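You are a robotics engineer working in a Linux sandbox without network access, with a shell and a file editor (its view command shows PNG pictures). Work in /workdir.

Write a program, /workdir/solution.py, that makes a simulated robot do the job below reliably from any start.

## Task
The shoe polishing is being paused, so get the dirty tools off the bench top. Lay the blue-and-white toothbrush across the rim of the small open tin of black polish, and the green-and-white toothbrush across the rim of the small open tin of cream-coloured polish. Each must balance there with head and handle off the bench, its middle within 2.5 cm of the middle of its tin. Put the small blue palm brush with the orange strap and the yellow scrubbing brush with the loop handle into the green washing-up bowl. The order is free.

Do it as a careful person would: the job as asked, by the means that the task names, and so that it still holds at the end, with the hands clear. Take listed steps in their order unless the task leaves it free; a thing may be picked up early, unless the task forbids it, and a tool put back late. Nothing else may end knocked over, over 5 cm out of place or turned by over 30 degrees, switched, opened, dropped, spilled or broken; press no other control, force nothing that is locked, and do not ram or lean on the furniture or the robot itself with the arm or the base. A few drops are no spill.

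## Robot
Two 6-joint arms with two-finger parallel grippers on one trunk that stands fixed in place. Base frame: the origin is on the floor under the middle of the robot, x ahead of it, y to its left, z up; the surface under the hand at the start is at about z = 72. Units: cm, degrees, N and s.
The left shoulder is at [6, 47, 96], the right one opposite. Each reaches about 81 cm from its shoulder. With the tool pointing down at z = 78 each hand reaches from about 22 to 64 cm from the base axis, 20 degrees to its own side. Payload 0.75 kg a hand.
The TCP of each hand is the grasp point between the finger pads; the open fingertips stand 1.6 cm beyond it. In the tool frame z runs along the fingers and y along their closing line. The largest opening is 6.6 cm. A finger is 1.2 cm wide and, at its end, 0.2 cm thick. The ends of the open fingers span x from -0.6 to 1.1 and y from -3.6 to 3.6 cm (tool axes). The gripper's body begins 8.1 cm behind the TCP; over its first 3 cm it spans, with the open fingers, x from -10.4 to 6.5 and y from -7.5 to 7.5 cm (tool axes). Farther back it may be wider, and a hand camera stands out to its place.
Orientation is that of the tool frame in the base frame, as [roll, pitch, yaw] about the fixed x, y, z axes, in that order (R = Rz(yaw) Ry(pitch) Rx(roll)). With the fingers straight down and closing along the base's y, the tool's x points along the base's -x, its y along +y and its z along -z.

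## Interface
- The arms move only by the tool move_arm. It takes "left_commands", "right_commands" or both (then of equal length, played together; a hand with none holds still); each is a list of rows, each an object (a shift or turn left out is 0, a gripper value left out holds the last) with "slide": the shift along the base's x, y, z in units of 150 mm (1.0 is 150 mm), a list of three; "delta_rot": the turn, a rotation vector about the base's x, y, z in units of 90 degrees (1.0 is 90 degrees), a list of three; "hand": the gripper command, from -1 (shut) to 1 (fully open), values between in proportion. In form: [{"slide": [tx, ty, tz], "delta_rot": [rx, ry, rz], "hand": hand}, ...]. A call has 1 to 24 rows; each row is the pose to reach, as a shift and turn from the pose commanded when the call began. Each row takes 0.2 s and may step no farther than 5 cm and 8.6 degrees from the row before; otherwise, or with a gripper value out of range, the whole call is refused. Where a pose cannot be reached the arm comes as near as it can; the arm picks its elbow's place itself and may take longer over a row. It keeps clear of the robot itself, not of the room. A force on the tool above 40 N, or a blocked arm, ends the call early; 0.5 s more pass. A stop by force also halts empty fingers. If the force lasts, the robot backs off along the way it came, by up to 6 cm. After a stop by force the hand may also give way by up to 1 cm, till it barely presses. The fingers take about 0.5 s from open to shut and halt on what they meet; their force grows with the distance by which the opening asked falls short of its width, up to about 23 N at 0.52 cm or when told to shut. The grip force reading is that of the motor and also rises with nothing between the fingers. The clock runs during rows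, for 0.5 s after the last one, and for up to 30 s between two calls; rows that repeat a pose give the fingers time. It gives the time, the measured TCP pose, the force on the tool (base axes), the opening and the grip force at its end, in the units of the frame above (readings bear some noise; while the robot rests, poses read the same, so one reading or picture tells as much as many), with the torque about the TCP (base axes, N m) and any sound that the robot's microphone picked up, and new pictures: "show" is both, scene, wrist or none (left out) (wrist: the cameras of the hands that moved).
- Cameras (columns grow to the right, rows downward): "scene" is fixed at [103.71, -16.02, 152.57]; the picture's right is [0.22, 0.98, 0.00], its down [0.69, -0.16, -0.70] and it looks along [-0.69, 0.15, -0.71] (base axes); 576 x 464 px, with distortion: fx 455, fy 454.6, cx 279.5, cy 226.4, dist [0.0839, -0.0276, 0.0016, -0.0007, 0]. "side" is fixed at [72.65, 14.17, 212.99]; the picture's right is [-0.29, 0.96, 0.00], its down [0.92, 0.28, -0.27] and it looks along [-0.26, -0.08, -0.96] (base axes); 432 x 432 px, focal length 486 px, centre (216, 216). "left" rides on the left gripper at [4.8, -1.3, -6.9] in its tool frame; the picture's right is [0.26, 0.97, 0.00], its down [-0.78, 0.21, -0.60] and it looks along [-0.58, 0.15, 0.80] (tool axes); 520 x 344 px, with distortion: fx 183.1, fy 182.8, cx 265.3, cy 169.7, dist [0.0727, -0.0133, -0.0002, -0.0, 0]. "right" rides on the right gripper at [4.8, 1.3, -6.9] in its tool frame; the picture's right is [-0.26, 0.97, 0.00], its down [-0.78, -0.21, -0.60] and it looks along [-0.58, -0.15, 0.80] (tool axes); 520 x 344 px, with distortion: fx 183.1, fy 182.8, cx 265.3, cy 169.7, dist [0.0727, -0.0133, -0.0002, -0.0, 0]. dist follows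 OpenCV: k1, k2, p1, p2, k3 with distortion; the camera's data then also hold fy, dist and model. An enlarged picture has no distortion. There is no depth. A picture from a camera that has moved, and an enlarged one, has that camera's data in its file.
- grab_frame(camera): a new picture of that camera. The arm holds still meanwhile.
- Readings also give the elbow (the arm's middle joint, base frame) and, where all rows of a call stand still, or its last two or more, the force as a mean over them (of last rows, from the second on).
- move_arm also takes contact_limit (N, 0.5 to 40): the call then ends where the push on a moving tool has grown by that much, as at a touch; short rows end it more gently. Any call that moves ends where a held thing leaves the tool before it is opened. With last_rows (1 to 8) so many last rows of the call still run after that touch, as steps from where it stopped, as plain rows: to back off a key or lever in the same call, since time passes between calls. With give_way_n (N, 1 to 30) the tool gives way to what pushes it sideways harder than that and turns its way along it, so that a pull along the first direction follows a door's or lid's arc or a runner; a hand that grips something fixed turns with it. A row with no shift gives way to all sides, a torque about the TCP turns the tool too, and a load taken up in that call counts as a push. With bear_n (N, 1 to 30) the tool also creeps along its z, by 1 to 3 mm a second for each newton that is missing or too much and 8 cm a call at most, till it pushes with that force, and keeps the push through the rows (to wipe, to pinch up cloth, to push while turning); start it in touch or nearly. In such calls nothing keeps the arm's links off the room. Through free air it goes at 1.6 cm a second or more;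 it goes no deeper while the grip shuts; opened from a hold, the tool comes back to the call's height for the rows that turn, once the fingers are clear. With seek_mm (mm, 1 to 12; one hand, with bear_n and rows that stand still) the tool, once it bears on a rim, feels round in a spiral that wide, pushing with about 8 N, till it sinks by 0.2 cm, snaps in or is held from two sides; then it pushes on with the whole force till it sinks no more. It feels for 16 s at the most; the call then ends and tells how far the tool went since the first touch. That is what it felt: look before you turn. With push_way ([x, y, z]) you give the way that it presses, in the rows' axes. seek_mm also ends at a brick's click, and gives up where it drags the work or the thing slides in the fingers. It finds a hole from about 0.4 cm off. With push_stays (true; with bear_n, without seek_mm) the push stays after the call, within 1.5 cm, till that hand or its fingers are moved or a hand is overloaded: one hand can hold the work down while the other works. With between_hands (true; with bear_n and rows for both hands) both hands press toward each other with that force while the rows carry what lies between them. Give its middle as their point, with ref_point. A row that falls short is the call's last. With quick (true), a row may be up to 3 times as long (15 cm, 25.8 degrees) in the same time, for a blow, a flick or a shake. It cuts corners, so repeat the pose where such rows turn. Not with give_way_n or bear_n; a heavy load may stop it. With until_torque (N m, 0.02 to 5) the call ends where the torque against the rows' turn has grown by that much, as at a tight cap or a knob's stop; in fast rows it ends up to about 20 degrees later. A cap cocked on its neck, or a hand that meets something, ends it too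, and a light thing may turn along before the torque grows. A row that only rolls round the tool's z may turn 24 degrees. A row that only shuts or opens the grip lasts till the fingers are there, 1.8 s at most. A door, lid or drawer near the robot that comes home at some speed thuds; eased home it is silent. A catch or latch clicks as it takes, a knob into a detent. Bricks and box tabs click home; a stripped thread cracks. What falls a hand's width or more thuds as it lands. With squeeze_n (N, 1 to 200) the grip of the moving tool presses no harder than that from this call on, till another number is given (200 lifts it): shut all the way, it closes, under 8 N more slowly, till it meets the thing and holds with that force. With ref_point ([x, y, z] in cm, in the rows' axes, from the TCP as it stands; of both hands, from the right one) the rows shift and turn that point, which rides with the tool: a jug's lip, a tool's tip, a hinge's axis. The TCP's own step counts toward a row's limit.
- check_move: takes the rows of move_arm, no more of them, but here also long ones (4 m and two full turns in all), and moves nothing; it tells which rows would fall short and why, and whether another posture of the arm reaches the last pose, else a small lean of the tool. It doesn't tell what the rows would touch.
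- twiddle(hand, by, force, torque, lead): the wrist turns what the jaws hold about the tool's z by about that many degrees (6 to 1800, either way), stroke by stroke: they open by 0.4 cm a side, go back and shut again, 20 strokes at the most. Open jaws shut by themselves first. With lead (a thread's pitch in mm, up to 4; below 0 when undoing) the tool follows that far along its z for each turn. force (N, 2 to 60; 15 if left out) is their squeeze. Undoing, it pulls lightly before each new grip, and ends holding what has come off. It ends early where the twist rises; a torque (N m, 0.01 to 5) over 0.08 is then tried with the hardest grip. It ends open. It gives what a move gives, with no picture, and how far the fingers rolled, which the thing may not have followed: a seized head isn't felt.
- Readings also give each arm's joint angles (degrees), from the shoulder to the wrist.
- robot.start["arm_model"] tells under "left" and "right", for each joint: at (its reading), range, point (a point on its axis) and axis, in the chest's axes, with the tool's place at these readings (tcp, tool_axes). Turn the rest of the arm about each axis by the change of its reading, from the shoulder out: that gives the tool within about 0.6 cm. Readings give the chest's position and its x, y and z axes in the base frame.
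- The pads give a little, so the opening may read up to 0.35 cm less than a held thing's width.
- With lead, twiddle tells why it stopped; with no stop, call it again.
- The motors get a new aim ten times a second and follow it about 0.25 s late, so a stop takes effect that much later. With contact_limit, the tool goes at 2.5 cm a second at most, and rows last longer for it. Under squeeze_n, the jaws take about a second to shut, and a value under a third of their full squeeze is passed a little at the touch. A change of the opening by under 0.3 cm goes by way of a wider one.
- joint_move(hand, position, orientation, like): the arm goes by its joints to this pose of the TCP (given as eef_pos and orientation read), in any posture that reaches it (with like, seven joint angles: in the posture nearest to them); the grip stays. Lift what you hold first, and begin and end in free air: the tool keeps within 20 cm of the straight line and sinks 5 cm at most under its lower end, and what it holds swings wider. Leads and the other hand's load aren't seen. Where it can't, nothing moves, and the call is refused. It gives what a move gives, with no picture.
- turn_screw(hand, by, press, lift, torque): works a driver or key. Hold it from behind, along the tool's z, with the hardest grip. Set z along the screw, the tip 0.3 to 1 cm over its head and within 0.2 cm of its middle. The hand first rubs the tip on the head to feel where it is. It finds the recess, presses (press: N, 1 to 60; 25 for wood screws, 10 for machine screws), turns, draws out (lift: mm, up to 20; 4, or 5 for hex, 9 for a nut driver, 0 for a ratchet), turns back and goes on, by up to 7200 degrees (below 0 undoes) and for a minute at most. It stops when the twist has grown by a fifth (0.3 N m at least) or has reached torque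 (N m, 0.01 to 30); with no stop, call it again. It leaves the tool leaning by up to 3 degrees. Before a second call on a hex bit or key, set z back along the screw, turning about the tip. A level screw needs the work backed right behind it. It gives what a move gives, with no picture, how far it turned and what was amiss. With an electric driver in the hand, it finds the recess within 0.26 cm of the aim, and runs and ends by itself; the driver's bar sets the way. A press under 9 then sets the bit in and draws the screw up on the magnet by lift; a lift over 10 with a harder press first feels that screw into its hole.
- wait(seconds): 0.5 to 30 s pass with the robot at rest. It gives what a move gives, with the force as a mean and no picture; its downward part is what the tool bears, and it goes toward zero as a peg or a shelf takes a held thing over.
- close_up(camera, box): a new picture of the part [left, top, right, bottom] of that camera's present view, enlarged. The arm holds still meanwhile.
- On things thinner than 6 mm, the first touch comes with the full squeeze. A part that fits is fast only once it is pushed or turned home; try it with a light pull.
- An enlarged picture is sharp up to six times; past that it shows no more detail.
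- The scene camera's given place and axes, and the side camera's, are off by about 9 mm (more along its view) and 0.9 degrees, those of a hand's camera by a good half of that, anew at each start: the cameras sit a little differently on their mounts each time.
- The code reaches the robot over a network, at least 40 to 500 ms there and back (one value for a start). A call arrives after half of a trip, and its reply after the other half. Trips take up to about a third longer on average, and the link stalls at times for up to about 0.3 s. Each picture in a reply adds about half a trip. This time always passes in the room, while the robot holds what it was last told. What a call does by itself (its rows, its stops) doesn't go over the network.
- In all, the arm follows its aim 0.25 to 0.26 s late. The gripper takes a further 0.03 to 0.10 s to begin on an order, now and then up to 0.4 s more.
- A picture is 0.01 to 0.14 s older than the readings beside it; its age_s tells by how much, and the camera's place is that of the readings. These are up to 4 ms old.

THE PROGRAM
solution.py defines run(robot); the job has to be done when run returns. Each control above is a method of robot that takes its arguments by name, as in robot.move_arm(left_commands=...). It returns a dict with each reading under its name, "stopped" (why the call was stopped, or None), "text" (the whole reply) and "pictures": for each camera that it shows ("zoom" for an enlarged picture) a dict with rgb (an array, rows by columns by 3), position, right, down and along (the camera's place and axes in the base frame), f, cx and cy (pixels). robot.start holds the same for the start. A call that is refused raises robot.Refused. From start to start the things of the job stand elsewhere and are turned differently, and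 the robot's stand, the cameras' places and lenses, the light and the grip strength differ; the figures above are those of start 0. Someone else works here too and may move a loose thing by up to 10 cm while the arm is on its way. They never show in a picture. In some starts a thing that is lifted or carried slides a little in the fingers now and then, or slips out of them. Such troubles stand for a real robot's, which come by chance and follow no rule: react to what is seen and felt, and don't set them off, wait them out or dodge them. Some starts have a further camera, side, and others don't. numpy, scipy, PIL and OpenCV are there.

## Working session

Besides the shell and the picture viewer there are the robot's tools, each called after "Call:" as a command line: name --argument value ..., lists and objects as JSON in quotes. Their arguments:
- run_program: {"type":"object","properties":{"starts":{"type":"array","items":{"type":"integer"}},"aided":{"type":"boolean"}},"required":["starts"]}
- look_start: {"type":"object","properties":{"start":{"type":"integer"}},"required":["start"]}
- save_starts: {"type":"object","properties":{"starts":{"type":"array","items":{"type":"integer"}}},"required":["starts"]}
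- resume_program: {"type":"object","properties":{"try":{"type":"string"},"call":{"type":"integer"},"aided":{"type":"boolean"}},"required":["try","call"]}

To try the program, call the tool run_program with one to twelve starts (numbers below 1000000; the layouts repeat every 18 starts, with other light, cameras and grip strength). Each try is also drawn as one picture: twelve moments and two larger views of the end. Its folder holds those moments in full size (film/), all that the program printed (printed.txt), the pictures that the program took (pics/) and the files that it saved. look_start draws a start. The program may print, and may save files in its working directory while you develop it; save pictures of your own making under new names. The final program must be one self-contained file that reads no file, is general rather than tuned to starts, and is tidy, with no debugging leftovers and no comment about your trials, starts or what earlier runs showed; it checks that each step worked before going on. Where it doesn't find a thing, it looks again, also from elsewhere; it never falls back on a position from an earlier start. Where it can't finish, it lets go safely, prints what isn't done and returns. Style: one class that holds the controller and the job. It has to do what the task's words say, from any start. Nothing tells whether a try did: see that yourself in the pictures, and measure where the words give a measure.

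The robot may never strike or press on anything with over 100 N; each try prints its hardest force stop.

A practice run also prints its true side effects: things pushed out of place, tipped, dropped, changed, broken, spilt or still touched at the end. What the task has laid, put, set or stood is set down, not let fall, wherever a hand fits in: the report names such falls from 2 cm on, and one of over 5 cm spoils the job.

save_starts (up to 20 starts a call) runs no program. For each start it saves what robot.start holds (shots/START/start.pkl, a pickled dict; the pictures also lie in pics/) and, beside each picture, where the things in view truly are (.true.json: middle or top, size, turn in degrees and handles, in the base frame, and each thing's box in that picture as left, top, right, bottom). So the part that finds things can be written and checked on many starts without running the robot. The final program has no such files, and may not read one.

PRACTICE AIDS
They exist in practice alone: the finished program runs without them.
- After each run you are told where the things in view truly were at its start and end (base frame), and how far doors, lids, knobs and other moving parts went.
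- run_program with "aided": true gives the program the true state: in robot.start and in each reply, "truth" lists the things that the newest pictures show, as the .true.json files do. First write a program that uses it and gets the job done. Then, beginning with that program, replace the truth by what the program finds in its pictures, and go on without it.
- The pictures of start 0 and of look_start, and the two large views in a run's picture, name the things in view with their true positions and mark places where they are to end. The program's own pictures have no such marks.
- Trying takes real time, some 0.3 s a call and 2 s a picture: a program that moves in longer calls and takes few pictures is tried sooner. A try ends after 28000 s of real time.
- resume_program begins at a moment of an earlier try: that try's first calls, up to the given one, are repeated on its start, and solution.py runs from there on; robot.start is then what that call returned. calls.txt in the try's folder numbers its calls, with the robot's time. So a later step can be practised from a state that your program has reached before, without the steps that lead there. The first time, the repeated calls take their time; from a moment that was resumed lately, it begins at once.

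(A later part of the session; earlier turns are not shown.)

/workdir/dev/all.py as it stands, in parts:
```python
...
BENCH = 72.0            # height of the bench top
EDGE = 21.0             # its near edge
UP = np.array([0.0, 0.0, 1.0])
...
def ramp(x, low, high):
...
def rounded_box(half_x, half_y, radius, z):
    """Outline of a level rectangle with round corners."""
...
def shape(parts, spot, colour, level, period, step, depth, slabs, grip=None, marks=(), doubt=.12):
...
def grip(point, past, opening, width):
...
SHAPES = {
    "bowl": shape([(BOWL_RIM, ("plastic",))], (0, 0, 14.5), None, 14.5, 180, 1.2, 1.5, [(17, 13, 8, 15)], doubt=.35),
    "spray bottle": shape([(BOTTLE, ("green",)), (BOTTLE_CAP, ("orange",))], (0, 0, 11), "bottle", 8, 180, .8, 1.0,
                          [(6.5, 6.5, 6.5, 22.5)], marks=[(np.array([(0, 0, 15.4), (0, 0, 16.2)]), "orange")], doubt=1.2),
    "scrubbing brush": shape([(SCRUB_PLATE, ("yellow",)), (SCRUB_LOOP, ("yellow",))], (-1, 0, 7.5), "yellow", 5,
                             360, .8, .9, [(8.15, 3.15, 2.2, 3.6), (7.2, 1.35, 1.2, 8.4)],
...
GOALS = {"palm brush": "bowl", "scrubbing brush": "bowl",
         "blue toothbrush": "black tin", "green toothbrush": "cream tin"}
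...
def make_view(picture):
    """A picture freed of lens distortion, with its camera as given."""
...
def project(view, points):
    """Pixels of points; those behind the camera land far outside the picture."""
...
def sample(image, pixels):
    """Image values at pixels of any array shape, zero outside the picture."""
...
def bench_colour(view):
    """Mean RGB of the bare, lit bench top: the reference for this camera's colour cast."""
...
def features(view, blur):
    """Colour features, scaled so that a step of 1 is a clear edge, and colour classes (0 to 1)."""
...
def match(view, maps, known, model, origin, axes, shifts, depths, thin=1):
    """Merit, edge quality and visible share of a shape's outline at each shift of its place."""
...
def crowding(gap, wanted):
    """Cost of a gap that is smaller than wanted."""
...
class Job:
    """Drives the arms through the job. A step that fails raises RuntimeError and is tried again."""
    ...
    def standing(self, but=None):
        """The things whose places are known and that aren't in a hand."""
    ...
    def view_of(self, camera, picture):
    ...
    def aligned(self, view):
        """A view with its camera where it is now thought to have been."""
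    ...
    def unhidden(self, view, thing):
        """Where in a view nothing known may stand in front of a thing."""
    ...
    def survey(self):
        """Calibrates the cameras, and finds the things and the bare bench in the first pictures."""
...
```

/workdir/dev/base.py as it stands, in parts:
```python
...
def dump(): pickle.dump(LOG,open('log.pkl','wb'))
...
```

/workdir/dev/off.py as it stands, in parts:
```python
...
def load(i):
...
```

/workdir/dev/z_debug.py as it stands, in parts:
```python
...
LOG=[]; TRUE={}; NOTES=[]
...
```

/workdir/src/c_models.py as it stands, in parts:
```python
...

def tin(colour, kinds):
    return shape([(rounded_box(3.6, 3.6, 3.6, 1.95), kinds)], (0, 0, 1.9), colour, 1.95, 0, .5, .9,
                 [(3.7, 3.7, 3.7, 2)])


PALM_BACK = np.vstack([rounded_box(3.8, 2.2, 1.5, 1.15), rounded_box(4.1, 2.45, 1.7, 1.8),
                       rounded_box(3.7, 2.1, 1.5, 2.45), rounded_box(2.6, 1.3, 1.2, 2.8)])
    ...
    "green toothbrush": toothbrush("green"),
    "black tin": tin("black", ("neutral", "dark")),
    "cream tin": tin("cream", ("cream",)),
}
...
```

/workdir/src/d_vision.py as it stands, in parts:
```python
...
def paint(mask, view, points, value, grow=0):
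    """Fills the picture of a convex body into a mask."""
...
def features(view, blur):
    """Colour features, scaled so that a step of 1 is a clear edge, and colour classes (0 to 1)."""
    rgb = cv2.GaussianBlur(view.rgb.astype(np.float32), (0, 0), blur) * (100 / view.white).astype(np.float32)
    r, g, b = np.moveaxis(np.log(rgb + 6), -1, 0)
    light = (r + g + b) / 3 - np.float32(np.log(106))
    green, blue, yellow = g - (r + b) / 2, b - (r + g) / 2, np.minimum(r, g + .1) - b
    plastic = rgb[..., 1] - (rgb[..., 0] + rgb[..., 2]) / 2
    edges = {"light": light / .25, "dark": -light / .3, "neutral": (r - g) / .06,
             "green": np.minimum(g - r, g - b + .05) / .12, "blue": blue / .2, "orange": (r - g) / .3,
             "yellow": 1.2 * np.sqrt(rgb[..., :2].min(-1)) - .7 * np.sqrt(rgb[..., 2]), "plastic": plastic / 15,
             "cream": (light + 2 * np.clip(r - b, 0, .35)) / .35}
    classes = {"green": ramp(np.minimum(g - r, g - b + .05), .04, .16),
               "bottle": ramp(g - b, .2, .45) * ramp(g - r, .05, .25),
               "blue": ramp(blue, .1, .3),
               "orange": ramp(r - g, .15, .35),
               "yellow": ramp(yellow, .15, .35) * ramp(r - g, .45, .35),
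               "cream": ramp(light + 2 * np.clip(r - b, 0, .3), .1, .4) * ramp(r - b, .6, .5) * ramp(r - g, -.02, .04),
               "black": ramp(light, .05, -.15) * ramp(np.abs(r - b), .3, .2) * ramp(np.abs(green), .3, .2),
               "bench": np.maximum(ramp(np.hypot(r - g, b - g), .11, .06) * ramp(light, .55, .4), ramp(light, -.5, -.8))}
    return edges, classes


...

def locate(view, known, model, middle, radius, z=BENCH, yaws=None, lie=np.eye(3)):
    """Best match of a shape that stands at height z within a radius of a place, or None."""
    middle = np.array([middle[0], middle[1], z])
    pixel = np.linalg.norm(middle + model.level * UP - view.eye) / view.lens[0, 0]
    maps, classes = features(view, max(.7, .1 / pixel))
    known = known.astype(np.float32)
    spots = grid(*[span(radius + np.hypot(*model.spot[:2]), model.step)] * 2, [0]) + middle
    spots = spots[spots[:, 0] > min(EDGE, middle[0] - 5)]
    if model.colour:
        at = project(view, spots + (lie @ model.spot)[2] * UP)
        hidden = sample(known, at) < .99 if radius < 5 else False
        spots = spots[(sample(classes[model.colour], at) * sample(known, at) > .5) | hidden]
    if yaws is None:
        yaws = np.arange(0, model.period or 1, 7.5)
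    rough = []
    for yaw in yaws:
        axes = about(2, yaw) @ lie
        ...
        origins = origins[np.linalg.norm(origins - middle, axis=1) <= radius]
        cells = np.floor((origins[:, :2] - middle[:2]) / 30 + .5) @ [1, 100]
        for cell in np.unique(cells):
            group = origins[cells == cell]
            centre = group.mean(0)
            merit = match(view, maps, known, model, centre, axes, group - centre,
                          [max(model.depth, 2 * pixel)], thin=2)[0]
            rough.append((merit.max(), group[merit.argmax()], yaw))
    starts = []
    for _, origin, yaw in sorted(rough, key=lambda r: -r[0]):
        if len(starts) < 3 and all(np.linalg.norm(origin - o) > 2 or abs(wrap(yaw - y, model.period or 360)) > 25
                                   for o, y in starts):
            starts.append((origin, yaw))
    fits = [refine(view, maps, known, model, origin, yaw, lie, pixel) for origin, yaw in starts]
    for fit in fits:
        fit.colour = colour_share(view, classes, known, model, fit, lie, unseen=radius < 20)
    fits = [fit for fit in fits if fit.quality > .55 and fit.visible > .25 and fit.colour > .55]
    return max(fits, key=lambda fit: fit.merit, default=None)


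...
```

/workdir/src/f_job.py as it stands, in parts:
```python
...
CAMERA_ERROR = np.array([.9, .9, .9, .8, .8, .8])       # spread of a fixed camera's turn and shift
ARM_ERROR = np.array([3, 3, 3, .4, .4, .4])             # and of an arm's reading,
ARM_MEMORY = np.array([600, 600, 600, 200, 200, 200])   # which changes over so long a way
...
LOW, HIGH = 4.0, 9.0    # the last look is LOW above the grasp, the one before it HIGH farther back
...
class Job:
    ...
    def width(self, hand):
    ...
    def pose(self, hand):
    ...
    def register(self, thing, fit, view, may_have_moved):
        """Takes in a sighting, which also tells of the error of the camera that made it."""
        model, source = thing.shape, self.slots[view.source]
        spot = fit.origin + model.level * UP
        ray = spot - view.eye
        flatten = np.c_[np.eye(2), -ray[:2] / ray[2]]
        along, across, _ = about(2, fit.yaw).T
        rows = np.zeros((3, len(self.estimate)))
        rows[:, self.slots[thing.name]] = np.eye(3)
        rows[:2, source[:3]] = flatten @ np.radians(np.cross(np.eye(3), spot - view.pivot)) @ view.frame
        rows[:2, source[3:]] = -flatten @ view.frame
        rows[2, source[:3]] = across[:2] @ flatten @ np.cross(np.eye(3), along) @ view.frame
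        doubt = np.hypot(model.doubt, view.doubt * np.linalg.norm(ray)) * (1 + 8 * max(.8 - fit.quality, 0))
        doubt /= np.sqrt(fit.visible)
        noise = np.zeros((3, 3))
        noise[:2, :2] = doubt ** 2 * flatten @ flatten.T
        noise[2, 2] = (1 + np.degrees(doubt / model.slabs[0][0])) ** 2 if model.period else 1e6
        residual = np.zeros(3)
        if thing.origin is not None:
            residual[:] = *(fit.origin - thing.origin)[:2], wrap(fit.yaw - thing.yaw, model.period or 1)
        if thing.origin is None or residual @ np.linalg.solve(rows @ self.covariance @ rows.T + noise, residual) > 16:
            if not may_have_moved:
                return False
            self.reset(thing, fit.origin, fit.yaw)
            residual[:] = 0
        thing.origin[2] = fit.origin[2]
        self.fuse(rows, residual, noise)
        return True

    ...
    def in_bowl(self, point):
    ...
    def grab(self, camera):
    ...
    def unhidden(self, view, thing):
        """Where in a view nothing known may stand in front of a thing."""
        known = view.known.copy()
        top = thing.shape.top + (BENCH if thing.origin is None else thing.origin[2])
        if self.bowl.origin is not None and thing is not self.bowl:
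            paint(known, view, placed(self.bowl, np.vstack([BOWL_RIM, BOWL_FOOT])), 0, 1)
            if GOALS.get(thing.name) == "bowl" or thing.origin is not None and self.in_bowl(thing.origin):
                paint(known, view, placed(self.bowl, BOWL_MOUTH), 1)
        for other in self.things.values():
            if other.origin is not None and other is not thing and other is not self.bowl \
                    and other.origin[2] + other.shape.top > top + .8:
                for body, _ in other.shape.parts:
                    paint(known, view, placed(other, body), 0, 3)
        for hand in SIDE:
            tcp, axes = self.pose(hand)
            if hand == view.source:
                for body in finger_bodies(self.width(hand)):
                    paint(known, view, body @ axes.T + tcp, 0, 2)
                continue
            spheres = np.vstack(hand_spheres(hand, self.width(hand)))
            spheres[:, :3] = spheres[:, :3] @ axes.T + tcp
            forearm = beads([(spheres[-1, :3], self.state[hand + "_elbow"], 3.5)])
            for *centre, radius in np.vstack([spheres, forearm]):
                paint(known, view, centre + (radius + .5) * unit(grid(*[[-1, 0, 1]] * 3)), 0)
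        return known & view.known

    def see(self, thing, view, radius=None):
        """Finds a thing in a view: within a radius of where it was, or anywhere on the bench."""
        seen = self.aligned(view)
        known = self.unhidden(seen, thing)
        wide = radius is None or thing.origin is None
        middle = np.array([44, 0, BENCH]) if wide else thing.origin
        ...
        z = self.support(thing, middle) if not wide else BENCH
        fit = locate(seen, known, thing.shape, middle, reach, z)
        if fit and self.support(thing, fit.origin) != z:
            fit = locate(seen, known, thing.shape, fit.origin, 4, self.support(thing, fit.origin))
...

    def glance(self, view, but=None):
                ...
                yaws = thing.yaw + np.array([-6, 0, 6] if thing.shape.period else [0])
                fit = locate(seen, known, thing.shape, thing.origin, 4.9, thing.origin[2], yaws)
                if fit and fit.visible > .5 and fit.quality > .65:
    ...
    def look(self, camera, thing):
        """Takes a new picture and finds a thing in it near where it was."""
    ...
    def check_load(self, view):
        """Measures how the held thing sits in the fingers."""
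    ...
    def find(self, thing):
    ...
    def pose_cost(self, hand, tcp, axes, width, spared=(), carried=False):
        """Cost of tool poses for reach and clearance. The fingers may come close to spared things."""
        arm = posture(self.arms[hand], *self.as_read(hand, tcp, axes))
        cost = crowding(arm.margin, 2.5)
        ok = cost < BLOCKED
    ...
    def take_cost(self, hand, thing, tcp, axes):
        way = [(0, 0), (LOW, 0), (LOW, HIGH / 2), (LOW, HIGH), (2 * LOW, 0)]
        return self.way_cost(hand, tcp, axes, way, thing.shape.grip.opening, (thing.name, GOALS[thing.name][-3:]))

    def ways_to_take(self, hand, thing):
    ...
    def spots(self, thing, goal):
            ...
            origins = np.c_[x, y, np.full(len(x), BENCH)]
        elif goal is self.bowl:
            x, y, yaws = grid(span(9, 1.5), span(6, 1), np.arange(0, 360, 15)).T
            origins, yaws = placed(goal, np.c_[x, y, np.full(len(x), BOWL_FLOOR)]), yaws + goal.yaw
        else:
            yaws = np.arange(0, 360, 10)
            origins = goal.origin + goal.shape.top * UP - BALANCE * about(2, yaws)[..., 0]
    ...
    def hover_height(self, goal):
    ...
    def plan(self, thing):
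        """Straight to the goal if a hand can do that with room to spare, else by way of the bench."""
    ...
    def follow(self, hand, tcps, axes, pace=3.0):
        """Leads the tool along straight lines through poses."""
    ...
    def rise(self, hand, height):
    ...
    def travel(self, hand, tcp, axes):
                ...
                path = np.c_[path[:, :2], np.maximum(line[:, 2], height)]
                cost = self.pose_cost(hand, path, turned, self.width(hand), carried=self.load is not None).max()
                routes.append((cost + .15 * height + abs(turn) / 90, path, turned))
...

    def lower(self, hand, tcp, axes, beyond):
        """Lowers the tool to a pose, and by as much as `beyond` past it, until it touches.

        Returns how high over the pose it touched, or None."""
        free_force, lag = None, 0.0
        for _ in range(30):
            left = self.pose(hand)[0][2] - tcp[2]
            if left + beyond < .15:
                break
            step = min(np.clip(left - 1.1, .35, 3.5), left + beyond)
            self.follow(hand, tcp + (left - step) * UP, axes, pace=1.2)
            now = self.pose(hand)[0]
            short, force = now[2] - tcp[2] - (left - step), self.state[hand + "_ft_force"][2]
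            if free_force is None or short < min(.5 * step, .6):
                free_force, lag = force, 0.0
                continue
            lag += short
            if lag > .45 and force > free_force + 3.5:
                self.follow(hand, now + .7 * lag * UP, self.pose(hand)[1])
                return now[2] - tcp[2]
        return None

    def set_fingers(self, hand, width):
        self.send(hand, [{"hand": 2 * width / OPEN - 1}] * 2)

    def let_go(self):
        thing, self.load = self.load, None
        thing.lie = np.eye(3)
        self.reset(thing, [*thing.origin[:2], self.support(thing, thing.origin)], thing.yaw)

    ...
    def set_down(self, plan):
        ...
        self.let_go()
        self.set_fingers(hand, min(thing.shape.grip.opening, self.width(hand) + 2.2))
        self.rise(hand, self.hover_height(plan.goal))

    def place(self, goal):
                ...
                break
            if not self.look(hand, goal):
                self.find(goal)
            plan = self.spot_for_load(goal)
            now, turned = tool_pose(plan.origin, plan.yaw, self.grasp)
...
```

```bash
cd /workdir; python3 - <<'E'
import re
def sub(path, a, b, n=1):
    s=open(path).read(); assert s.count(a)>=1, (path,a); assert n==0 or s.count(a)==n,(path,a,s.count(a)); open(path,'w').write(s.replace(a,b))
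f='src/f_job.py'
s=open(f).read()
i=s.index('    def lower(self'); j=s.index('    def set_fingers')
s=s[:i]+'''    def lower(self, hand, tcp, axes, beyond):
        """Lowers the tool to a pose, and by as much as `beyond` past it, until it touches.

        Returns how high over the pose it touched, or None."""
        free_force = 5.0
        for _ in range(40):
            left = self.pose(hand)[0][2] - tcp[2]
            if left + beyond < .15:
                break
            step = min(np.clip(left - 1.1, .35, 3.5), left + beyond)
            self.follow(hand, tcp + (left - step) * UP, axes, pace=1.2)
            height, force = self.pose(hand)[0][2] - tcp[2], self.state[hand + "_ft_force"][2]
            if left - height > .45 * step and force < 11:
                free_force = max(free_force, force)
            elif force > (max(free_force + 2.5, 8.5) if step < 1 else 13):
                self.relieve(hand)
                return height
        return None

    def relieve(self, hand):
        """Eases the tool up until it no longer presses down."""
        for _ in range(4):
            force = self.state[hand + "_ft_force"][2]
            if force < 1:
                break
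            tcp, axes = self.pose(hand)
            self.follow(hand, tcp + (force + 3) / 18 * UP, axes)

'''+s[j:]
open(f,'w').write(s)
sub(f,"ARM_ERROR = np.array([3, 3, 3, .4, .4, .4])  ","ARM_ERROR = np.array([3, 3, 3, .4, .4, .25]) ")
sub(f,"        doubt /= np.sqrt(fit.visible)\n","        doubt *= (1 if may_have_moved else 2) / np.sqrt(fit.visible)\n")
sub(f,"cost = crowding(arm.margin, 2.5)","cost = crowding(arm.margin, 2.5) + .3 * np.maximum(4 - arm.margin, 0) ** 2")
sub(f,"cost = self.pose_cost(hand, path, turned, self.width(hand), carried=self.load is not None).max()",
      "cost = self.pose_cost(hand, path - UP, turned, self.width(hand), carried=bool(self.load)).max()")
sub(f,"(thing.name, GOALS[thing.name][-3:]))","spared)")
sub(f,"        way = [(0, 0), (LOW, 0), (LOW, HIGH / 2), (LOW, HIGH), (2 * LOW, 0)]\n",
"""        way = [(0, 0), (LOW, 0), (LOW, HIGH / 2), (LOW, HIGH), (2 * LOW, 0)]
        spared = {thing.name, GOALS[thing.name]} - {"bowl"}
""")
# bowl mask when the eye is over the bowl
sub(f,"""        if self.bowl.origin is not None and thing is not self.bowl:
            paint(known""","""        inside = thing.origin is not None and self.in_bowl(thing.origin)
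        if self.bowl.origin is not None and thing is not self.bowl and not (inside and self.in_bowl(view.eye)):
            paint(known""")
sub(f,"""if GOALS.get(thing.name) == "bowl" or thing.origin is not None and self.in_bowl(thing.origin):""","""if inside or GOALS.get(thing.name) == "bowl":""")
sub(f,"fit = locate(seen, known, thing.shape, middle, reach, z)\n","fit = locate(seen, known, thing.shape, middle, reach, z, expected=None if wide else thing.yaw)\n")
sub(f,"fit = locate(seen, known, thing.shape, thing.origin, 4.9, thing.origin[2], yaws)","fit = locate(seen, known, thing.shape, thing.origin, 4.9, thing.origin[2], yaws, expected=thing.yaw)")
sub(f,"""        self.set_fingers(hand, min(thing.shape.grip.opening, self.width(hand) + 2.2))
        self.rise(hand, self.hover_height(plan.goal))
""","""        self.set_fingers(hand, min(thing.shape.grip.opening, self.width(hand) + 2.2))
        self.rise(hand, LOW + 1)
""")
sub(f,"""            if not self.look(hand, goal):
                self.find(goal)
""","""            if goal is self.bowl:
                self.check_load(self.grab(hand))
            if goal is self.bowl or not self.look(hand, goal):
                self.find(goal)
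""")
v='src/d_vision.py'
sub(v,"def locate(view, known, model, middle, radius, z=BENCH, yaws=None, lie=np.eye(3)):","def locate(view, known, model, middle, radius, z=BENCH, yaws=None, lie=np.eye(3), expected=None):")
sub(v,"""    starts = []
    for _, origin""","""    starts = [] if expected is None else [(middle, expected)]
    for _, origin""")
sub(v,"if len(starts) < 3 and all(np.linalg.norm(origin - o) > 2 or","if len(starts) < 4 and all(np.linalg.norm(origin - o) > 1.2 or")
sub(v,"""    return max(fits, key=lambda fit: fit.merit, default=None)""",
"""    return max(fits, default=None, key=lambda fit: (fit.quality - .45) * np.sqrt(fit.visible)
               + .05 * (expected is not None and np.linalg.norm(fit.origin - middle) < 1.5))""")
E
cat >> dev/z_debug.py <<'E'
import copy
SNAPS=[]
def _snap(name):
    f=getattr(Job,name)
    def g(self,*a,**k):
        st={k2:v for k2,v in self.state.items() if k2 not in ('pictures','text','truth')}
        view=[x for x in a if hasattr(x,'rgb')][0]
        SNAPS.append(dict(call=len(LOG)-1,fn=name,thing=(a[0].name if name=='see' else self.load.name),radius=(a[2] if len(a)>2 else k.get('radius')),view=view,state=st,
          things={n:{k3:copy.deepcopy(v) for k3,v in vars(t).items() if k3!='shape'} for n,t in self.things.items()},estimate=self.estimate.copy(),covariance=self.covariance.copy(),hand=self.hand,load=self.load and self.load.name,grasp=copy.deepcopy(self.grasp),white=self.white,mounts=self.mounts,truth=copy.deepcopy(TRUE)))
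        return f(self,*a,**k)
    setattr(Job,name,g)
_snap('see'); _snap('check_load')
_run=run
def run(robot):
    _run(robot); pickle.dump(SNAPS,open('snaps.pkl','wb'))
E
grep -n "def sheet" -A14 dev/sheet.py; cat dev/t8.py; ls dev
```

```text
2:def sheet(ims,out,cols=3,w=520,h=360,labels=None):
3-    T=[]
4-    for k,im in enumerate(ims):
5-        if isinstance(im,str): im=cv2.imread(im)
6-        s=min(w/im.shape[1],h/im.shape[0]); im=cv2.resize(im,None,fx=s,fy=s,interpolation=cv2.INTER_AREA if s<1 else cv2.INTER_LINEAR)
7-        t=np.zeros((h,w,3),np.uint8); t[:im.shape[0],:im.shape[1]]=im[:h,:w]
8-        if labels: cv2.putText(t,str(labels[k]),(4,16),0,.5,(0,255,255),1)
9-        T.append(t)
10-    while len(T)%cols: T.append(np.zeros((h,w,3),np.uint8))
11-    cv2.imwrite(out,np.vstack([np.hstack(T[i:i+cols]) for i in range(0,len(T),cols)]))
12-if __name__=='__main__':
13-    a=sys.argv[1:]; cols=int(a[1]); w,h=map(int,a[2].split('x'))
14-    sheet(a[3:],a[0],cols,w,h,[x.split('/')[-1] for x in a[3:]])
from off import *
ims=[]
for i in range(18):
    s,T=load(i); v=make_view(s['pictures']['scene']); v.white=bench_colour(v); im=v.rgb[:,:,::-1].copy(); known=v.known.copy(); o=[];t0=time.time()
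    for n,m in SHAPES.items():
        f=locate(v,known,m,(40,0) if n=='bowl' else (46,0) if n!='spray bottle' else (58,-50),22 if n in('bowl','spray bottle') else 60)
        if f is None: o.append(n[:7]+' ---'); continue
        draw(im,v,m,f)
        if n=='bowl': paint(known,v,np.vstack([BOWL_RIM,BOWL_FOOT])@about(2,f.yaw).T+f.origin,0,1)
        e=f.origin[:2]-T[n]['centre'][:2] if n in T else f.origin[:2]
        o.append('%s %.1f,%.1f,%.0f q%.2f'%(n[:7],*e,wrap(f.yaw-T[n]['yaw'],m.period) if m.period and n in T else 0,f.quality))
    print(i,' | '.join(o),'%.0fs'%(time.time()-t0)); ims.append(im[100:])
sheet(ims[:9],'/workdir/dev/a.png',3,576,364);sheet(ims[9:],'/workdir/dev/b.png',3,576,364)
a.png
all.py
b.png
base.py
build.py
c.png
cam.py
col.py
fing.py
job0.pkl
job1.pkl
job10.pkl
job11.pkl
job12.pkl
job13.pkl
job14.pkl
job15.pkl
job16.pkl
job17.pkl
job2.pkl
job3.pkl
job4.pkl
job5.pkl
job6.pkl
job7.pkl
job8.pkl
job9.pkl
m_scene0.png
m_scene1.png
m_scene2.png
mont.py
mount.pkl
o1.txt
o2.txt
off.py
reg.pkl
reg.py
sheet.py
t1.py
t10.py
t11.py
t12.py
t13.py
t14.py
t15.py
t16.py
t17.py
t2.py
t3.py
t4.py
t5.py
t6.py
t7.py
t8.py
t9.py
vw.py
z_debug.py
```

View /workdir/runs/005_start0/film.png

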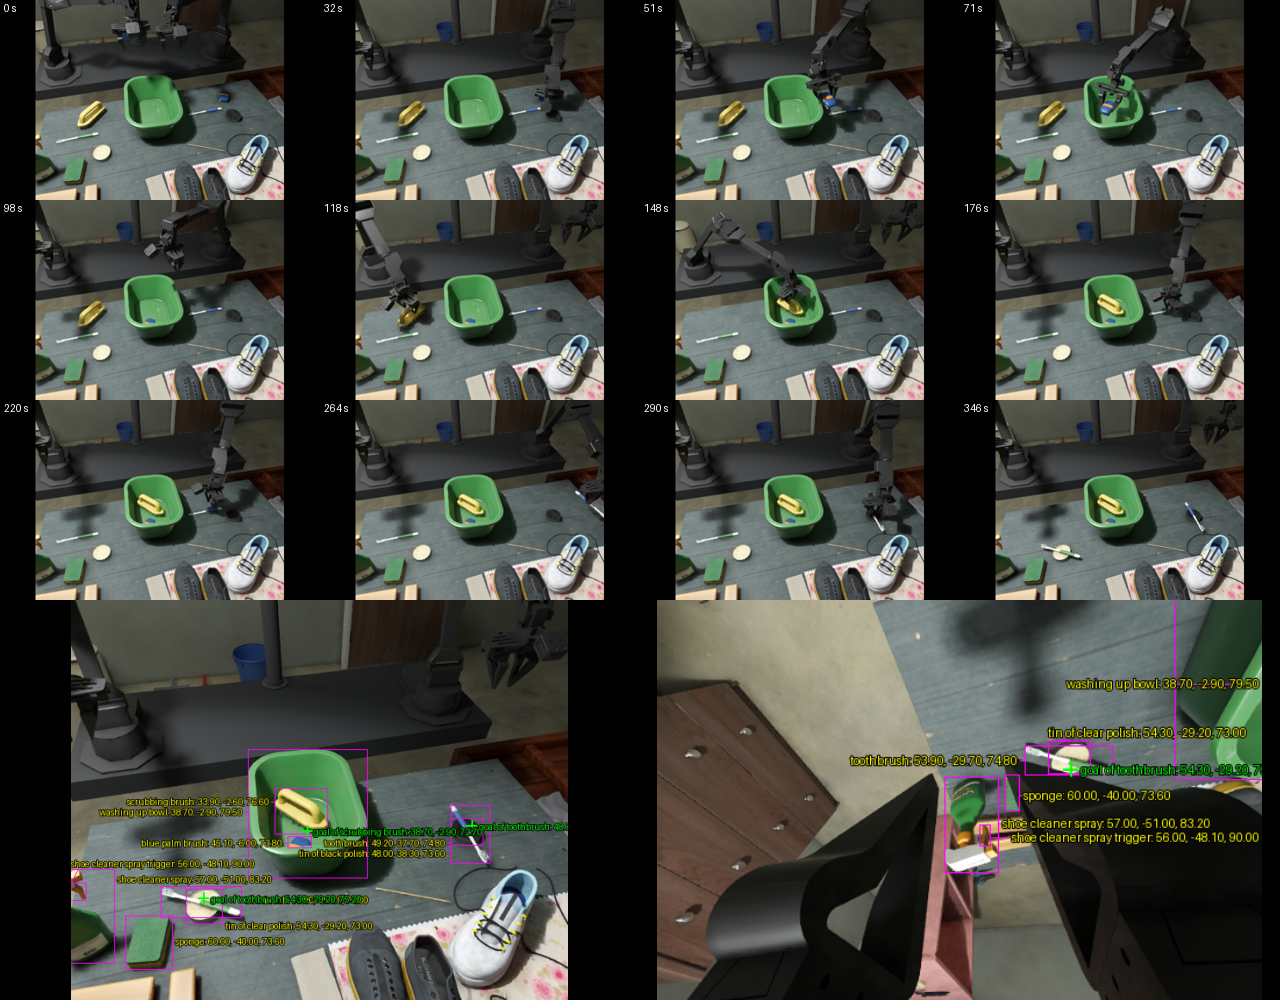

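```bash
cd /workdir/dev; export OMP_NUM_THREADS=1; cat > t18.py <<'E'
from off import *
ims=[]
for i in range(18):
    s,T=load(i); out=[]
    for c in ('scene','side'):
        if c not in s['pictures']: continue
        v=make_view(s['pictures'][c]); v.white=bench_colour(v)
        m=SHAPES['black tin']; x=T['black tin']['centre']
        f=locate(v,v.known,m,x[:2],4)
        if f is None: out.append(c+' none'); continue
        rgb=cv2.GaussianBlur(v.rgb.astype(np.float32),(0,0),.7)*(100/v.white).astype(np.float32); L=np.log(rgb+6)
        def st(rad,z):
            p=sample(L,project(v,rounded_box(rad,rad,rad,z)+f.origin)); return 'rg %.2f bg %.2f l %.2f'%(np.median(p[:,0]-p[:,1]),np.median(p[:,2]-p[:,1]),np.median(p.mean(1))-np.log(106))
        E,C=features(v,.7); q={k:match(v,E,v.known.astype(np.float32),SimpleNamespace(**{**vars(m),'parts':[(m.parts[0][0],(k,))]}),f.origin,np.eye(3),np.zeros((1,3)),[.25,.55])[1][0] for k in ('neutral','dark')}
        out.append('%s in[%s] out[%s] qn %.2f qd %.2f'%(c,st(2,1.9),st(5.5,0),q['neutral'],q['dark']))
    print(i,' | '.join(out))
E
python3 t18.py
```

```text
0 scene in[rg 0.09 bg 0.02 l -0.84] out[rg -0.00 bg 0.01 l -0.18] qn 0.70 qd 0.58 | side in[rg 0.09 bg 0.01 l -0.82] out[rg -0.01 bg 0.01 l -0.19] qn 0.69 qd 0.36
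1 scene in[rg 0.08 bg 0.03 l -1.01] out[rg -0.02 bg 0.01 l -0.29] qn 0.76 qd 0.57 | side in[rg 0.08 bg 0.02 l -0.97] out[rg -0.02 bg 0.01 l -0.32] qn 0.48 qd 0.77
2 scene in[rg 0.08 bg 0.00 l -0.45] out[rg -0.00 bg 0.00 l -0.14] qn 0.69 qd 0.05 | side in[rg 0.09 bg 0.01 l -0.79] out[rg -0.01 bg 0.01 l -0.17] qn 0.67 qd 0.62
3 scene in[rg 0.10 bg 0.03 l -0.82] out[rg 0.01 bg 0.02 l -0.16] qn 0.69 qd 0.65 | side in[rg 0.09 bg 0.01 l -0.79] out[rg 0.00 bg 0.01 l -0.12] qn 0.65 qd 0.72
4 scene in[rg 0.09 bg 0.03 l -0.90] out[rg 0.00 bg 0.01 l -0.25] qn 0.60 qd 0.68 | side in[rg 0.09 bg 0.02 l -0.67] out[rg 0.01 bg 0.01 l -0.16] qn 0.51 qd 0.24
5 scene in[rg 0.07 bg 0.02 l -0.80] out[rg -0.01 bg 0.01 l -0.20] qn 0.78 qd 0.32 | side in[rg 0.08 bg 0.03 l -0.89] out[rg -0.02 bg 0.01 l -0.26] qn 0.61 qd 0.51
6 scene in[rg 0.07 bg 0.00 l -1.00] out[rg -0.02 bg -0.01 l -0.64] qn 0.52 qd 0.67 | side in[rg 0.07 bg 0.00 l -0.98] out[rg -0.04 bg -0.01 l -0.26] qn 0.59 qd 0.63
7 scene in[rg 0.08 bg 0.01 l -0.88] out[rg -0.01 bg 0.00 l -0.26] qn 0.70 qd 0.55 | side in[rg 0.08 bg -0.00 l -0.83] out[rg -0.01 bg -0.00 l -0.33] qn 0.61 qd 0.31
8 scene in[rg 0.07 bg 0.00 l -0.91] out[rg -0.02 bg 0.00 l -0.33] qn 0.75 qd 0.49 | side in[rg 0.08 bg -0.01 l -0.77] out[rg -0.02 bg 0.00 l -0.23] qn 0.61 qd 0.37
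9 scene in[rg 0.05 bg 0.01 l -0.76] out[rg -0.03 bg 0.00 l -0.27] qn 0.65 qd 0.23 | side in[rg 0.06 bg 0.02 l -0.94] out[rg -0.03 bg 0.00 l -0.31] qn 0.56 qd 0.76
10 scene in[rg 0.08 bg 0.00 l -0.82] out[rg -0.03 bg 0.00 l -0.84] qn 0.63 qd 0.49 | side in[rg 0.07 bg -0.00 l -0.55] out[rg -0.02 bg -0.01 l -0.45] qn 0.55 qd 0.05
11 scene in[rg 0.09 bg 0.03 l -0.84] out[rg -0.01 bg 0.00 l -0.19] qn 0.60 qd 0.63 | side in[rg 0.08 bg 0.03 l -0.83] out[rg -0.02 bg 0.01 l -0.17] qn 0.54 qd 0.71
12 scene in[rg 0.07 bg 0.01 l -0.90] out[rg -0.02 bg -0.00 l -0.34] qn 0.64 qd 0.53 | side in[rg 0.07 bg 0.01 l -0.82] out[rg -0.03 bg 0.00 l -0.28] qn 0.55 qd 0.27
13 scene in[rg 0.07 bg 0.02 l -0.84] out[rg -0.01 bg 0.01 l -0.24] qn 0.71 qd 0.26 | side in[rg 0.08 bg 0.02 l -0.87] out[rg -0.01 bg 0.01 l -0.27] qn 0.68 qd 0.38
14 scene in[rg 0.08 bg 0.02 l -0.91] out[rg -0.01 bg 0.01 l -0.24] qn 0.68 qd 0.60 | side in[rg 0.08 bg 0.02 l -1.00] out[rg -0.01 bg 0.00 l -0.31] qn 0.59 qd 0.76
15 scene in[rg 0.09 bg 0.01 l -0.90] out[rg -0.02 bg 0.01 l -0.28] qn 0.75 qd 0.41 | side in[rg 0.07 bg 0.02 l -0.96] out[rg -0.02 bg 0.01 l -0.35] qn 0.62 qd 0.55
16 scene in[rg 0.08 bg 0.01 l -0.86] out[rg -0.01 bg 0.00 l -0.32] qn 0.71 qd 0.65 | side in[rg 0.08 bg 0.02 l -0.83] out[rg -0.01 bg 0.01 l -0.29] qn 0.61 qd 0.31
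17 scene in[rg 0.07 bg 0.00 l -0.75] out[rg -0.01 bg 0.00 l -0.23] qn 0.57 qd 0.19 | side in[rg 0.07 bg 0.01 l -0.99] out[rg -0.02 bg 0.00 l -0.34] qn 0.52 qd 0.75
```

```bash
cd /workdir; export OMP_NUM_THREADS=1; cat > dev/ed.py <<'E'
def sub(path, a, b, n=1):
    path='/workdir/src/'+path if '/' not in path else path
    s=open(path).read(); assert s.count(a)>=1, (path,a); assert n==0 or s.count(a)==n,(path,a,s.count(a)); open(path,'w').write(s.replace(a,b))
def between(path, a, b, new):
    path='/workdir/src/'+path if '/' not in path else path
    s=open(path).read(); i=s.index(a); j=s.index(b,i) if b else len(s); open(path,'w').write(s[:i]+new+s[j:])
E
cd dev; python3 - <<'E'
from ed import *
between('c_models.py','def tin(','PALM_BACK =','''def tin(colour, kinds, levels):
    body = np.vstack([rounded_box(3.65, 3.65, 3.65, z) for z in levels])
    return shape([(body, kinds)], (0, 0, 1.9), colour, np.mean(levels), 0, .5, .9, [(3.7, 3.7, 3.7, 2)])


''')
sub('c_models.py','tin("black", ("neutral", "dark"))','tin("black", ("neutral", "dark"), (.1, 1.95))')
sub('c_models.py','tin("cream", ("cream",))','tin("cream", ("cream",), (1.95,))')
sub('d_vision.py','''"black": ramp(light, .05, -.15) * ramp(np.abs(r - b), .3, .2) * ramp(np.abs(green), .3, .2),''','''"black": ramp(r - g, .02, .05) * ramp(r - g, .25, .18) * ramp(np.abs(b - g), .14, .08),''')
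E
cat > t19.py <<'E'
from off import *
for kinds in (('neutral','dark'),('neutral',)):
  print(kinds)
  for i in range(18):
    s,T=load(i); out=[]
    for c in ('scene','side'):
        if c not in s['pictures']: continue
        v=make_view(s['pictures'][c]); v.white=bench_colour(v)
        m=SHAPES['black tin']; x=T['black tin']['centre']; m.parts=[(m.parts[0][0],kinds)]
        t0=time.time(); f=locate(v,v.known,m,(44,0),64)
        if f is None: out.append(c+' none'); continue
        k=v.known.copy(); paint(k,v,rounded_box(6,6,6,1)+f.origin,0); g=locate(v,k,m,(44,0),64)
        out.append('%s %s q%.2f c%.2f  2nd %s %.1fs'%(c,f.origin[:2]-x[:2],f.quality,f.colour,g and '%s q%.2f v%.2f'%(g.origin[:2].round(),g.quality,g.visible),time.time()-t0))
    print(i,' | '.join(out))
E
python3 t19.py
```

```text
('neutral', 'dark')
0 scene [ 0.16 -0.99] q0.77 c0.93  2nd [ 55. -29.] q0.68 v1.00 0.3s | side [ 1.11 -0.5 ] q0.85 c1.00  2nd [21.  6.] q0.67 v1.00 0.3s
1 scene [-1.06 -0.36] q0.81 c0.90  2nd [72. 16.] q0.59 v1.00 0.3s | side [-0.26  0.26] q0.81 c0.91  2nd [48. -5.] q0.79 v1.00 0.3s
2 scene [0.83 1.26] q0.82 c0.94  2nd [ 67. -24.] q0.71 v1.00 0.3s | side [-37.66 -41.22] q0.82 c0.71  2nd [60. 21.] q0.82 v1.00 0.3s
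3 scene [0.46 1.94] q0.80 c0.91  2nd [81. 12.] q0.65 v1.00 0.3s | side [-21.99 -43.75] q0.83 c1.00  2nd [53. 27.] q0.78 v1.00 0.3s
4 scene [-2.39 -0.25] q0.77 c0.95  2nd [87.  8.] q0.72 v0.73 0.3s | side [-0.54  0.61] q0.86 c1.00  2nd [32. 12.] q0.81 v1.00 0.3s
5 scene [-1.35 -2.33] q0.83 c0.92  2nd [74.  9.] q0.76 v0.74 0.3s | side [  4.21 -57.6 ] q0.89 c0.66  2nd [54. 33.] q0.84 v1.00 0.3s
6 scene [-0.76 -0.05] q0.84 c0.76  2nd [81.  6.] q0.66 v1.00 0.3s | side [ 0.   -0.72] q0.83 c0.69  2nd [82. 14.] q0.71 v1.00 0.3s
7 scene [0.05 1.59] q0.77 c0.95  2nd [77. 16.] q0.58 v1.00 0.3s | side [ 0.89 -0.24] q0.85 c1.00  2nd [24.  4.] q0.67 v1.00 0.3s
8 scene [0.1  1.24] q0.76 c0.93  2nd [73. 22.] q0.63 v0.77 0.3s | side [-0.64 -0.64] q0.82 c1.00  2nd [ 21. -19.] q0.75 v1.00 0.3s
9 scene [ 0.67 -0.35] q0.82 c0.80  2nd [ 63. -24.] q0.61 v1.00 0.3s | side [  9.93 -54.67] q0.82 c0.62  2nd [51. 32.] q0.80 v1.00 0.3s
10 scene [-2.51  1.47] q0.82 c0.81  2nd [73. 15.] q0.61 v1.00 0.3s | side [ 0.36 -0.26] q0.84 c0.91  2nd [ 24. -36.] q0.71 v1.00 0.3s
11 scene [ 0.8  -2.15] q0.80 c0.90  2nd [93. -2.] q0.69 v1.00 0.3s | side [-33.85 -50.26] q0.85 c0.56  2nd [57. 36.] q0.84 v1.00 0.3s
12 scene [0.8  1.93] q0.76 c0.93  2nd [68. 57.] q0.66 v0.78 0.3s | side [-15.39 -43.  ] q0.85 c0.97  2nd [34. 25.] q0.72 v1.00 0.3s
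13 scene [  4.71 -58.15] q0.83 c0.77  2nd [58. 37.] q0.81 v1.00 0.3s | side [-0.49  1.25] q0.83 c1.00  2nd [36. 23.] q0.77 v1.00 0.2s
14 scene [-0.29 -1.27] q0.80 c0.91  2nd [80. 12.] q0.67 v1.00 0.2s | side [-0.31 -0.46] q0.82 c0.97  2nd [96.  0.] q0.68 v1.00 0.2s
15 scene [-0.52 -0.88] q0.79 c0.95  2nd [71. 16.] q0.62 v1.00 0.2s | side [-20.36 -44.1 ] q0.83 c1.00  2nd [ 57. -25.] q0.82 v1.00 0.2s
16 scene [-0.6   2.39] q0.76 c0.90  2nd [74. 18.] q0.69 v1.00 0.2s | side [-20.25 -15.01] q0.88 c0.99  2nd [51. 30.] q0.88 v1.00 0.2s
17 scene [-0.46  1.34] q0.83 c1.00  2nd [91.  4.] q0.69 v1.00 0.2s | side [  7.45 -61.33] q0.82 c0.85  2nd [52. 46.] q0.81 v1.00 0.2s
('neutral',)
0 scene [  6.61 -67.77] q0.64 c0.68  2nd None 0.2s | side [ 1.   -0.54] q0.77 c1.00  2nd [21.  6.] q0.66 v1.00 0.2s
1 scene [-1.84  0.27] q0.59 c0.93  2nd [72. -9.] q0.58 v0.74 0.2s | side [ -1.93 -44.01] q0.74 c0.97  2nd [95. -4.] q0.60 v1.00 0.2s
2 scene [0.24 0.4 ] q0.65 c1.00  2nd None 0.2s | side [ 1.51 -0.6 ] q0.74 c1.00  2nd [34. 16.] q0.62 v1.00 0.2s
3 scene none | side [-21.86 -43.68] q0.81 c1.00  2nd [77. 11.] q0.65 v1.00 0.2s
4 scene [20.52 15.51] q0.64 c0.82  2nd None 0.2s | side [-17.8  -24.84] q0.79 c1.00  2nd [ 52. -22.] q0.75 v1.00 0.2s
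5 scene none | side [  4.21 -57.6 ] q0.89 c0.66  2nd [54. 33.] q0.69 v1.00 0.1s
6 scene [-1.48  0.21] q0.65 c0.75  2nd None 0.2s | side [ -2.35 -25.97] q0.62 c0.94  2nd [50. 24.] q0.59 v1.00 0.2s
7 scene none | side [ 0.93 -0.35] q0.70 c1.00  2nd [ 62. -24.] q0.60 v1.00 0.2s
8 scene [ 20.89 -13.85] q0.59 c0.69  2nd [ 50. -20.] q0.56 v1.00 0.2s | side [-0.68 -0.83] q0.76 c1.00  2nd [74. 21.] q0.65 v1.00 0.2s
9 scene [ 0.66 -0.44] q0.72 c0.80  2nd [ 63. -25.] q0.66 v1.00 0.2s | side [  9.93 -54.67] q0.82 c0.62  2nd [51. 33.] q0.58 v1.00 0.1s
10 scene [-2.88  1.39] q0.67 c0.80  2nd [70. 53.] q0.66 v0.70 0.2s | side [ 0.44 -0.64] q0.73 c0.88  2nd None 0.2s
11 scene [ 0.21 -1.35] q0.57 c0.92  2nd None 0.2s | side [-23.79 -19.55] q0.70 c0.96  2nd [56. 36.] q0.63 v1.00 0.2s
12 scene [0.57 2.75] q0.58 c0.95  2nd [68. 57.] q0.59 v0.73 0.2s | side [-1.09 -0.51] q0.76 c0.98  2nd [ 34. -12.] q0.74 v1.00 0.2s
13 scene [  4.7  -58.16] q0.83 c0.77  2nd [58. 37.] q0.67 v1.00 0.2s | side [-0.41  1.1 ] q0.76 c1.00  2nd [36. 23.] q0.74 v1.00 0.2s
14 scene none | side [ 21.81 -24.  ] q0.65 c0.61  2nd [76. 56.] q0.75 v0.66 0.1s
15 scene [17.18 20.69] q0.75 c0.60  2nd [53. 34.] q0.63 v1.00 0.2s | side [  3.29 -59.76] q0.82 c0.55  2nd [41. 27.] q0.71 v1.00 0.2s
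16 scene none | side [-19.95 -15.01] q0.86 c0.98  2nd [ 51. -30.] q0.72 v1.00 0.1s
17 scene [-0.44  1.09] q0.69 c1.00  2nd [ 60. -17.] q0.66 v1.00 0.2s | side [  7.45 -61.33] q0.82 c0.85  2nd [71. 56.] q0.55 v1.00 0.2s
```

```bash
cd /workdir/dev; export OMP_NUM_THREADS=1; python3 - <<'E'
from ed import *
sub('d_vision.py','''"black": ramp(r - g, .02, .05) * ramp(r - g, .25, .18) * ramp(np.abs(b - g), .14, .08),''','''"black": ramp(r - g, .02, .045) * ramp(r - g, .25, .18) * ramp(np.abs(b - g), .12, .06)
               * (.72 + .28 * ramp(light, -.1, -.4)),''')
sub('d_vision.py','''    return max(fits, default=None, key=lambda fit: (fit.quality - .45) * np.sqrt(fit.visible)
               + .05''','''    return max(fits, default=None, key=lambda fit: (fit.quality - .45) * np.sqrt(fit.visible) * fit.colour ** 2
               + .05''')
sub('d_vision.py','''    spots = spots[spots[:, 0] > min(EDGE, middle[0] - 5)]
''','''    if expected is None:
        spots = spots[(spots[:, 0] > EDGE) & (np.hypot(spots[:, 0] - 6, np.abs(spots[:, 1]) - 47) < 70)]
''')
E
cat > t19.py <<'E'
from off import *
sc=lambda f:(f.quality-.45)*np.sqrt(f.visible)*f.colour**2
for i in range(18):
    s,T=load(i); out=[]; J=Job(SimpleNamespace(start=s)); J.survey()
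    for c in ('scene','side'):
        if c not in s['pictures']: continue
        v=J.aligned(J.view_of(c,s['pictures'][c]))
        m=SHAPES['black tin']; x=T['black tin']['centre']; k=J.unhidden(v,J.things['black tin'])
        t0=time.time(); f=locate(v,k,m,(44,0),64)
        if f is None: out.append(c+' none'); continue
        paint(k,v,rounded_box(6,6,6,1)+f.origin,0); g=locate(v,k,m,(44,0),64)
        out.append('%s %s q%.2f c%.2f s%.2f 2nd %s'%(c,f.origin[:2]-x[:2],f.quality,f.colour,sc(f),g and '%s q%.2f v%.2f c%.2f s%.2f'%(g.origin[:2].round(),g.quality,g.visible,g.colour,sc(g))))
    print(i,' | '.join(out), 'max err', max(np.hypot(*(t.origin[:2]-T[t.name]['centre'][:2])) for t in J.standing() if t.name in T).round(1), [t.name for t in J.things.values() if t.origin is None])
E
python3 t19.py
```

```text
0 scene [ 0.4 -0.6] q0.77 c0.92 s0.27 2nd None | side [ 0.54 -0.19] q0.85 c1.00 s0.40 2nd [20. 17.] q0.58 v1.00 c0.85 s0.09 max err 55.9 ['spray bottle']
1 scene [0.36 0.02] q0.81 c0.88 s0.28 2nd None | side [0.13 0.14] q0.81 c0.92 s0.30 2nd [21. -0.] q0.65 v0.77 c0.69 s0.08 max err 0.8 ['spray bottle']
2 scene [-0.38  0.3 ] q0.79 c0.92 s0.29 2nd [ 66. -26.] q0.65 v1.00 c0.64 s0.08 | side [-0.41  0.01] q0.82 c1.00 s0.37 2nd [ 66. -26.] q0.56 v1.00 c0.70 s0.05 max err 0.6 []
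3 scene [0.35 0.29] q0.80 c0.89 s0.28 2nd [74. 31.] q0.64 v0.74 c0.66 s0.07 | side [0.44 0.41] q0.78 c0.96 s0.31 2nd [ 21. -27.] q0.60 v0.70 c1.00 s0.12 max err 1.3 ['spray bottle']
4 scene [ 0.25 -0.45] q0.77 c0.94 s0.28 2nd None | side [ 0.28 -0.11] q0.87 c1.00 s0.42 2nd [ 53. -23.] q0.75 v1.00 c0.61 s0.11 max err 0.8 ['spray bottle']
5 scene [-0.51 -0.51] q0.83 c0.92 s0.32 2nd None | side [-0.64 -0.3 ] q0.84 c0.96 s0.36 2nd None max err 1.1 ['spray bottle']
6 scene [0.16 0.49] q0.85 c0.76 s0.23 2nd [69. 36.] q0.59 v1.00 c0.62 s0.05 | side [0.   0.56] q0.88 c0.87 s0.27 2nd None max err 0.8 []
7 scene [-0.45  0.9 ] q0.77 c0.95 s0.29 2nd None | side [-0.39  1.54] q0.85 c1.00 s0.40 2nd None max err 1.6 ['spray bottle']
8 scene [0.69 0.11] q0.77 c0.93 s0.27 2nd [ 50. -20.] q0.56 v1.00 c0.66 s0.05 | side [0.59 0.5 ] q0.82 c1.00 s0.37 2nd None max err 1.2 ['spray bottle']
9 scene [0.64 0.54] q0.81 c0.87 s0.27 2nd [ 64. -22.] q0.66 v1.00 c0.60 s0.07 | side [0.81 0.23] q0.80 c0.93 s0.30 2nd [72. 50.] q0.73 v0.75 c0.60 s0.09 max err 1.2 []
10 scene [ 0.45 -0.34] q0.83 c0.81 s0.26 2nd None | side [0.45 0.51] q0.84 c0.88 s0.30 2nd [21. 10.] q0.72 v0.60 c0.80 s0.13 max err 0.6 ['spray bottle']
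11 scene [ 0.41 -0.58] q0.80 c0.89 s0.28 2nd None | side [ 0.29 -0.05] q0.83 c0.98 s0.37 2nd [30. 61.] q0.61 v1.00 c0.64 s0.07 max err 0.8 ['spray bottle']
12 scene [0.22 0.68] q0.77 c0.93 s0.27 2nd None | side [0.04 0.75] q0.85 c0.99 s0.39 2nd None max err 1.2 ['spray bottle']
13 scene [ 0.55 -0.15] q0.81 c0.98 s0.35 2nd None | side [0.39 0.29] q0.83 c0.99 s0.38 2nd None max err 0.6 ['spray bottle']
14 scene [ 0.2  -0.19] q0.80 c0.90 s0.29 2nd None | side [0.11 0.07] q0.82 c0.97 s0.35 2nd None max err 0.4 ['spray bottle']
15 scene [ 0.31 -1.3 ] q0.79 c0.94 s0.30 2nd None | side [ 0.1  -0.39] q0.81 c0.99 s0.35 2nd None max err 1.5 ['spray bottle']
16 scene [0.48 0.7 ] q0.79 c0.90 s0.27 2nd [73. 31.] q0.58 v1.00 c0.66 s0.06 | side [0.24 0.96] q0.88 c1.00 s0.42 2nd [ 53. -29.] q0.72 v1.00 c0.72 s0.14 max err 1.2 []
17 scene [0.16 1.37] q0.83 c1.00 s0.38 2nd None | side [0.19 0.95] q0.81 c0.94 s0.32 2nd [72. 56.] q0.61 v1.00 c0.59 s0.06 max err 1.4 []
```

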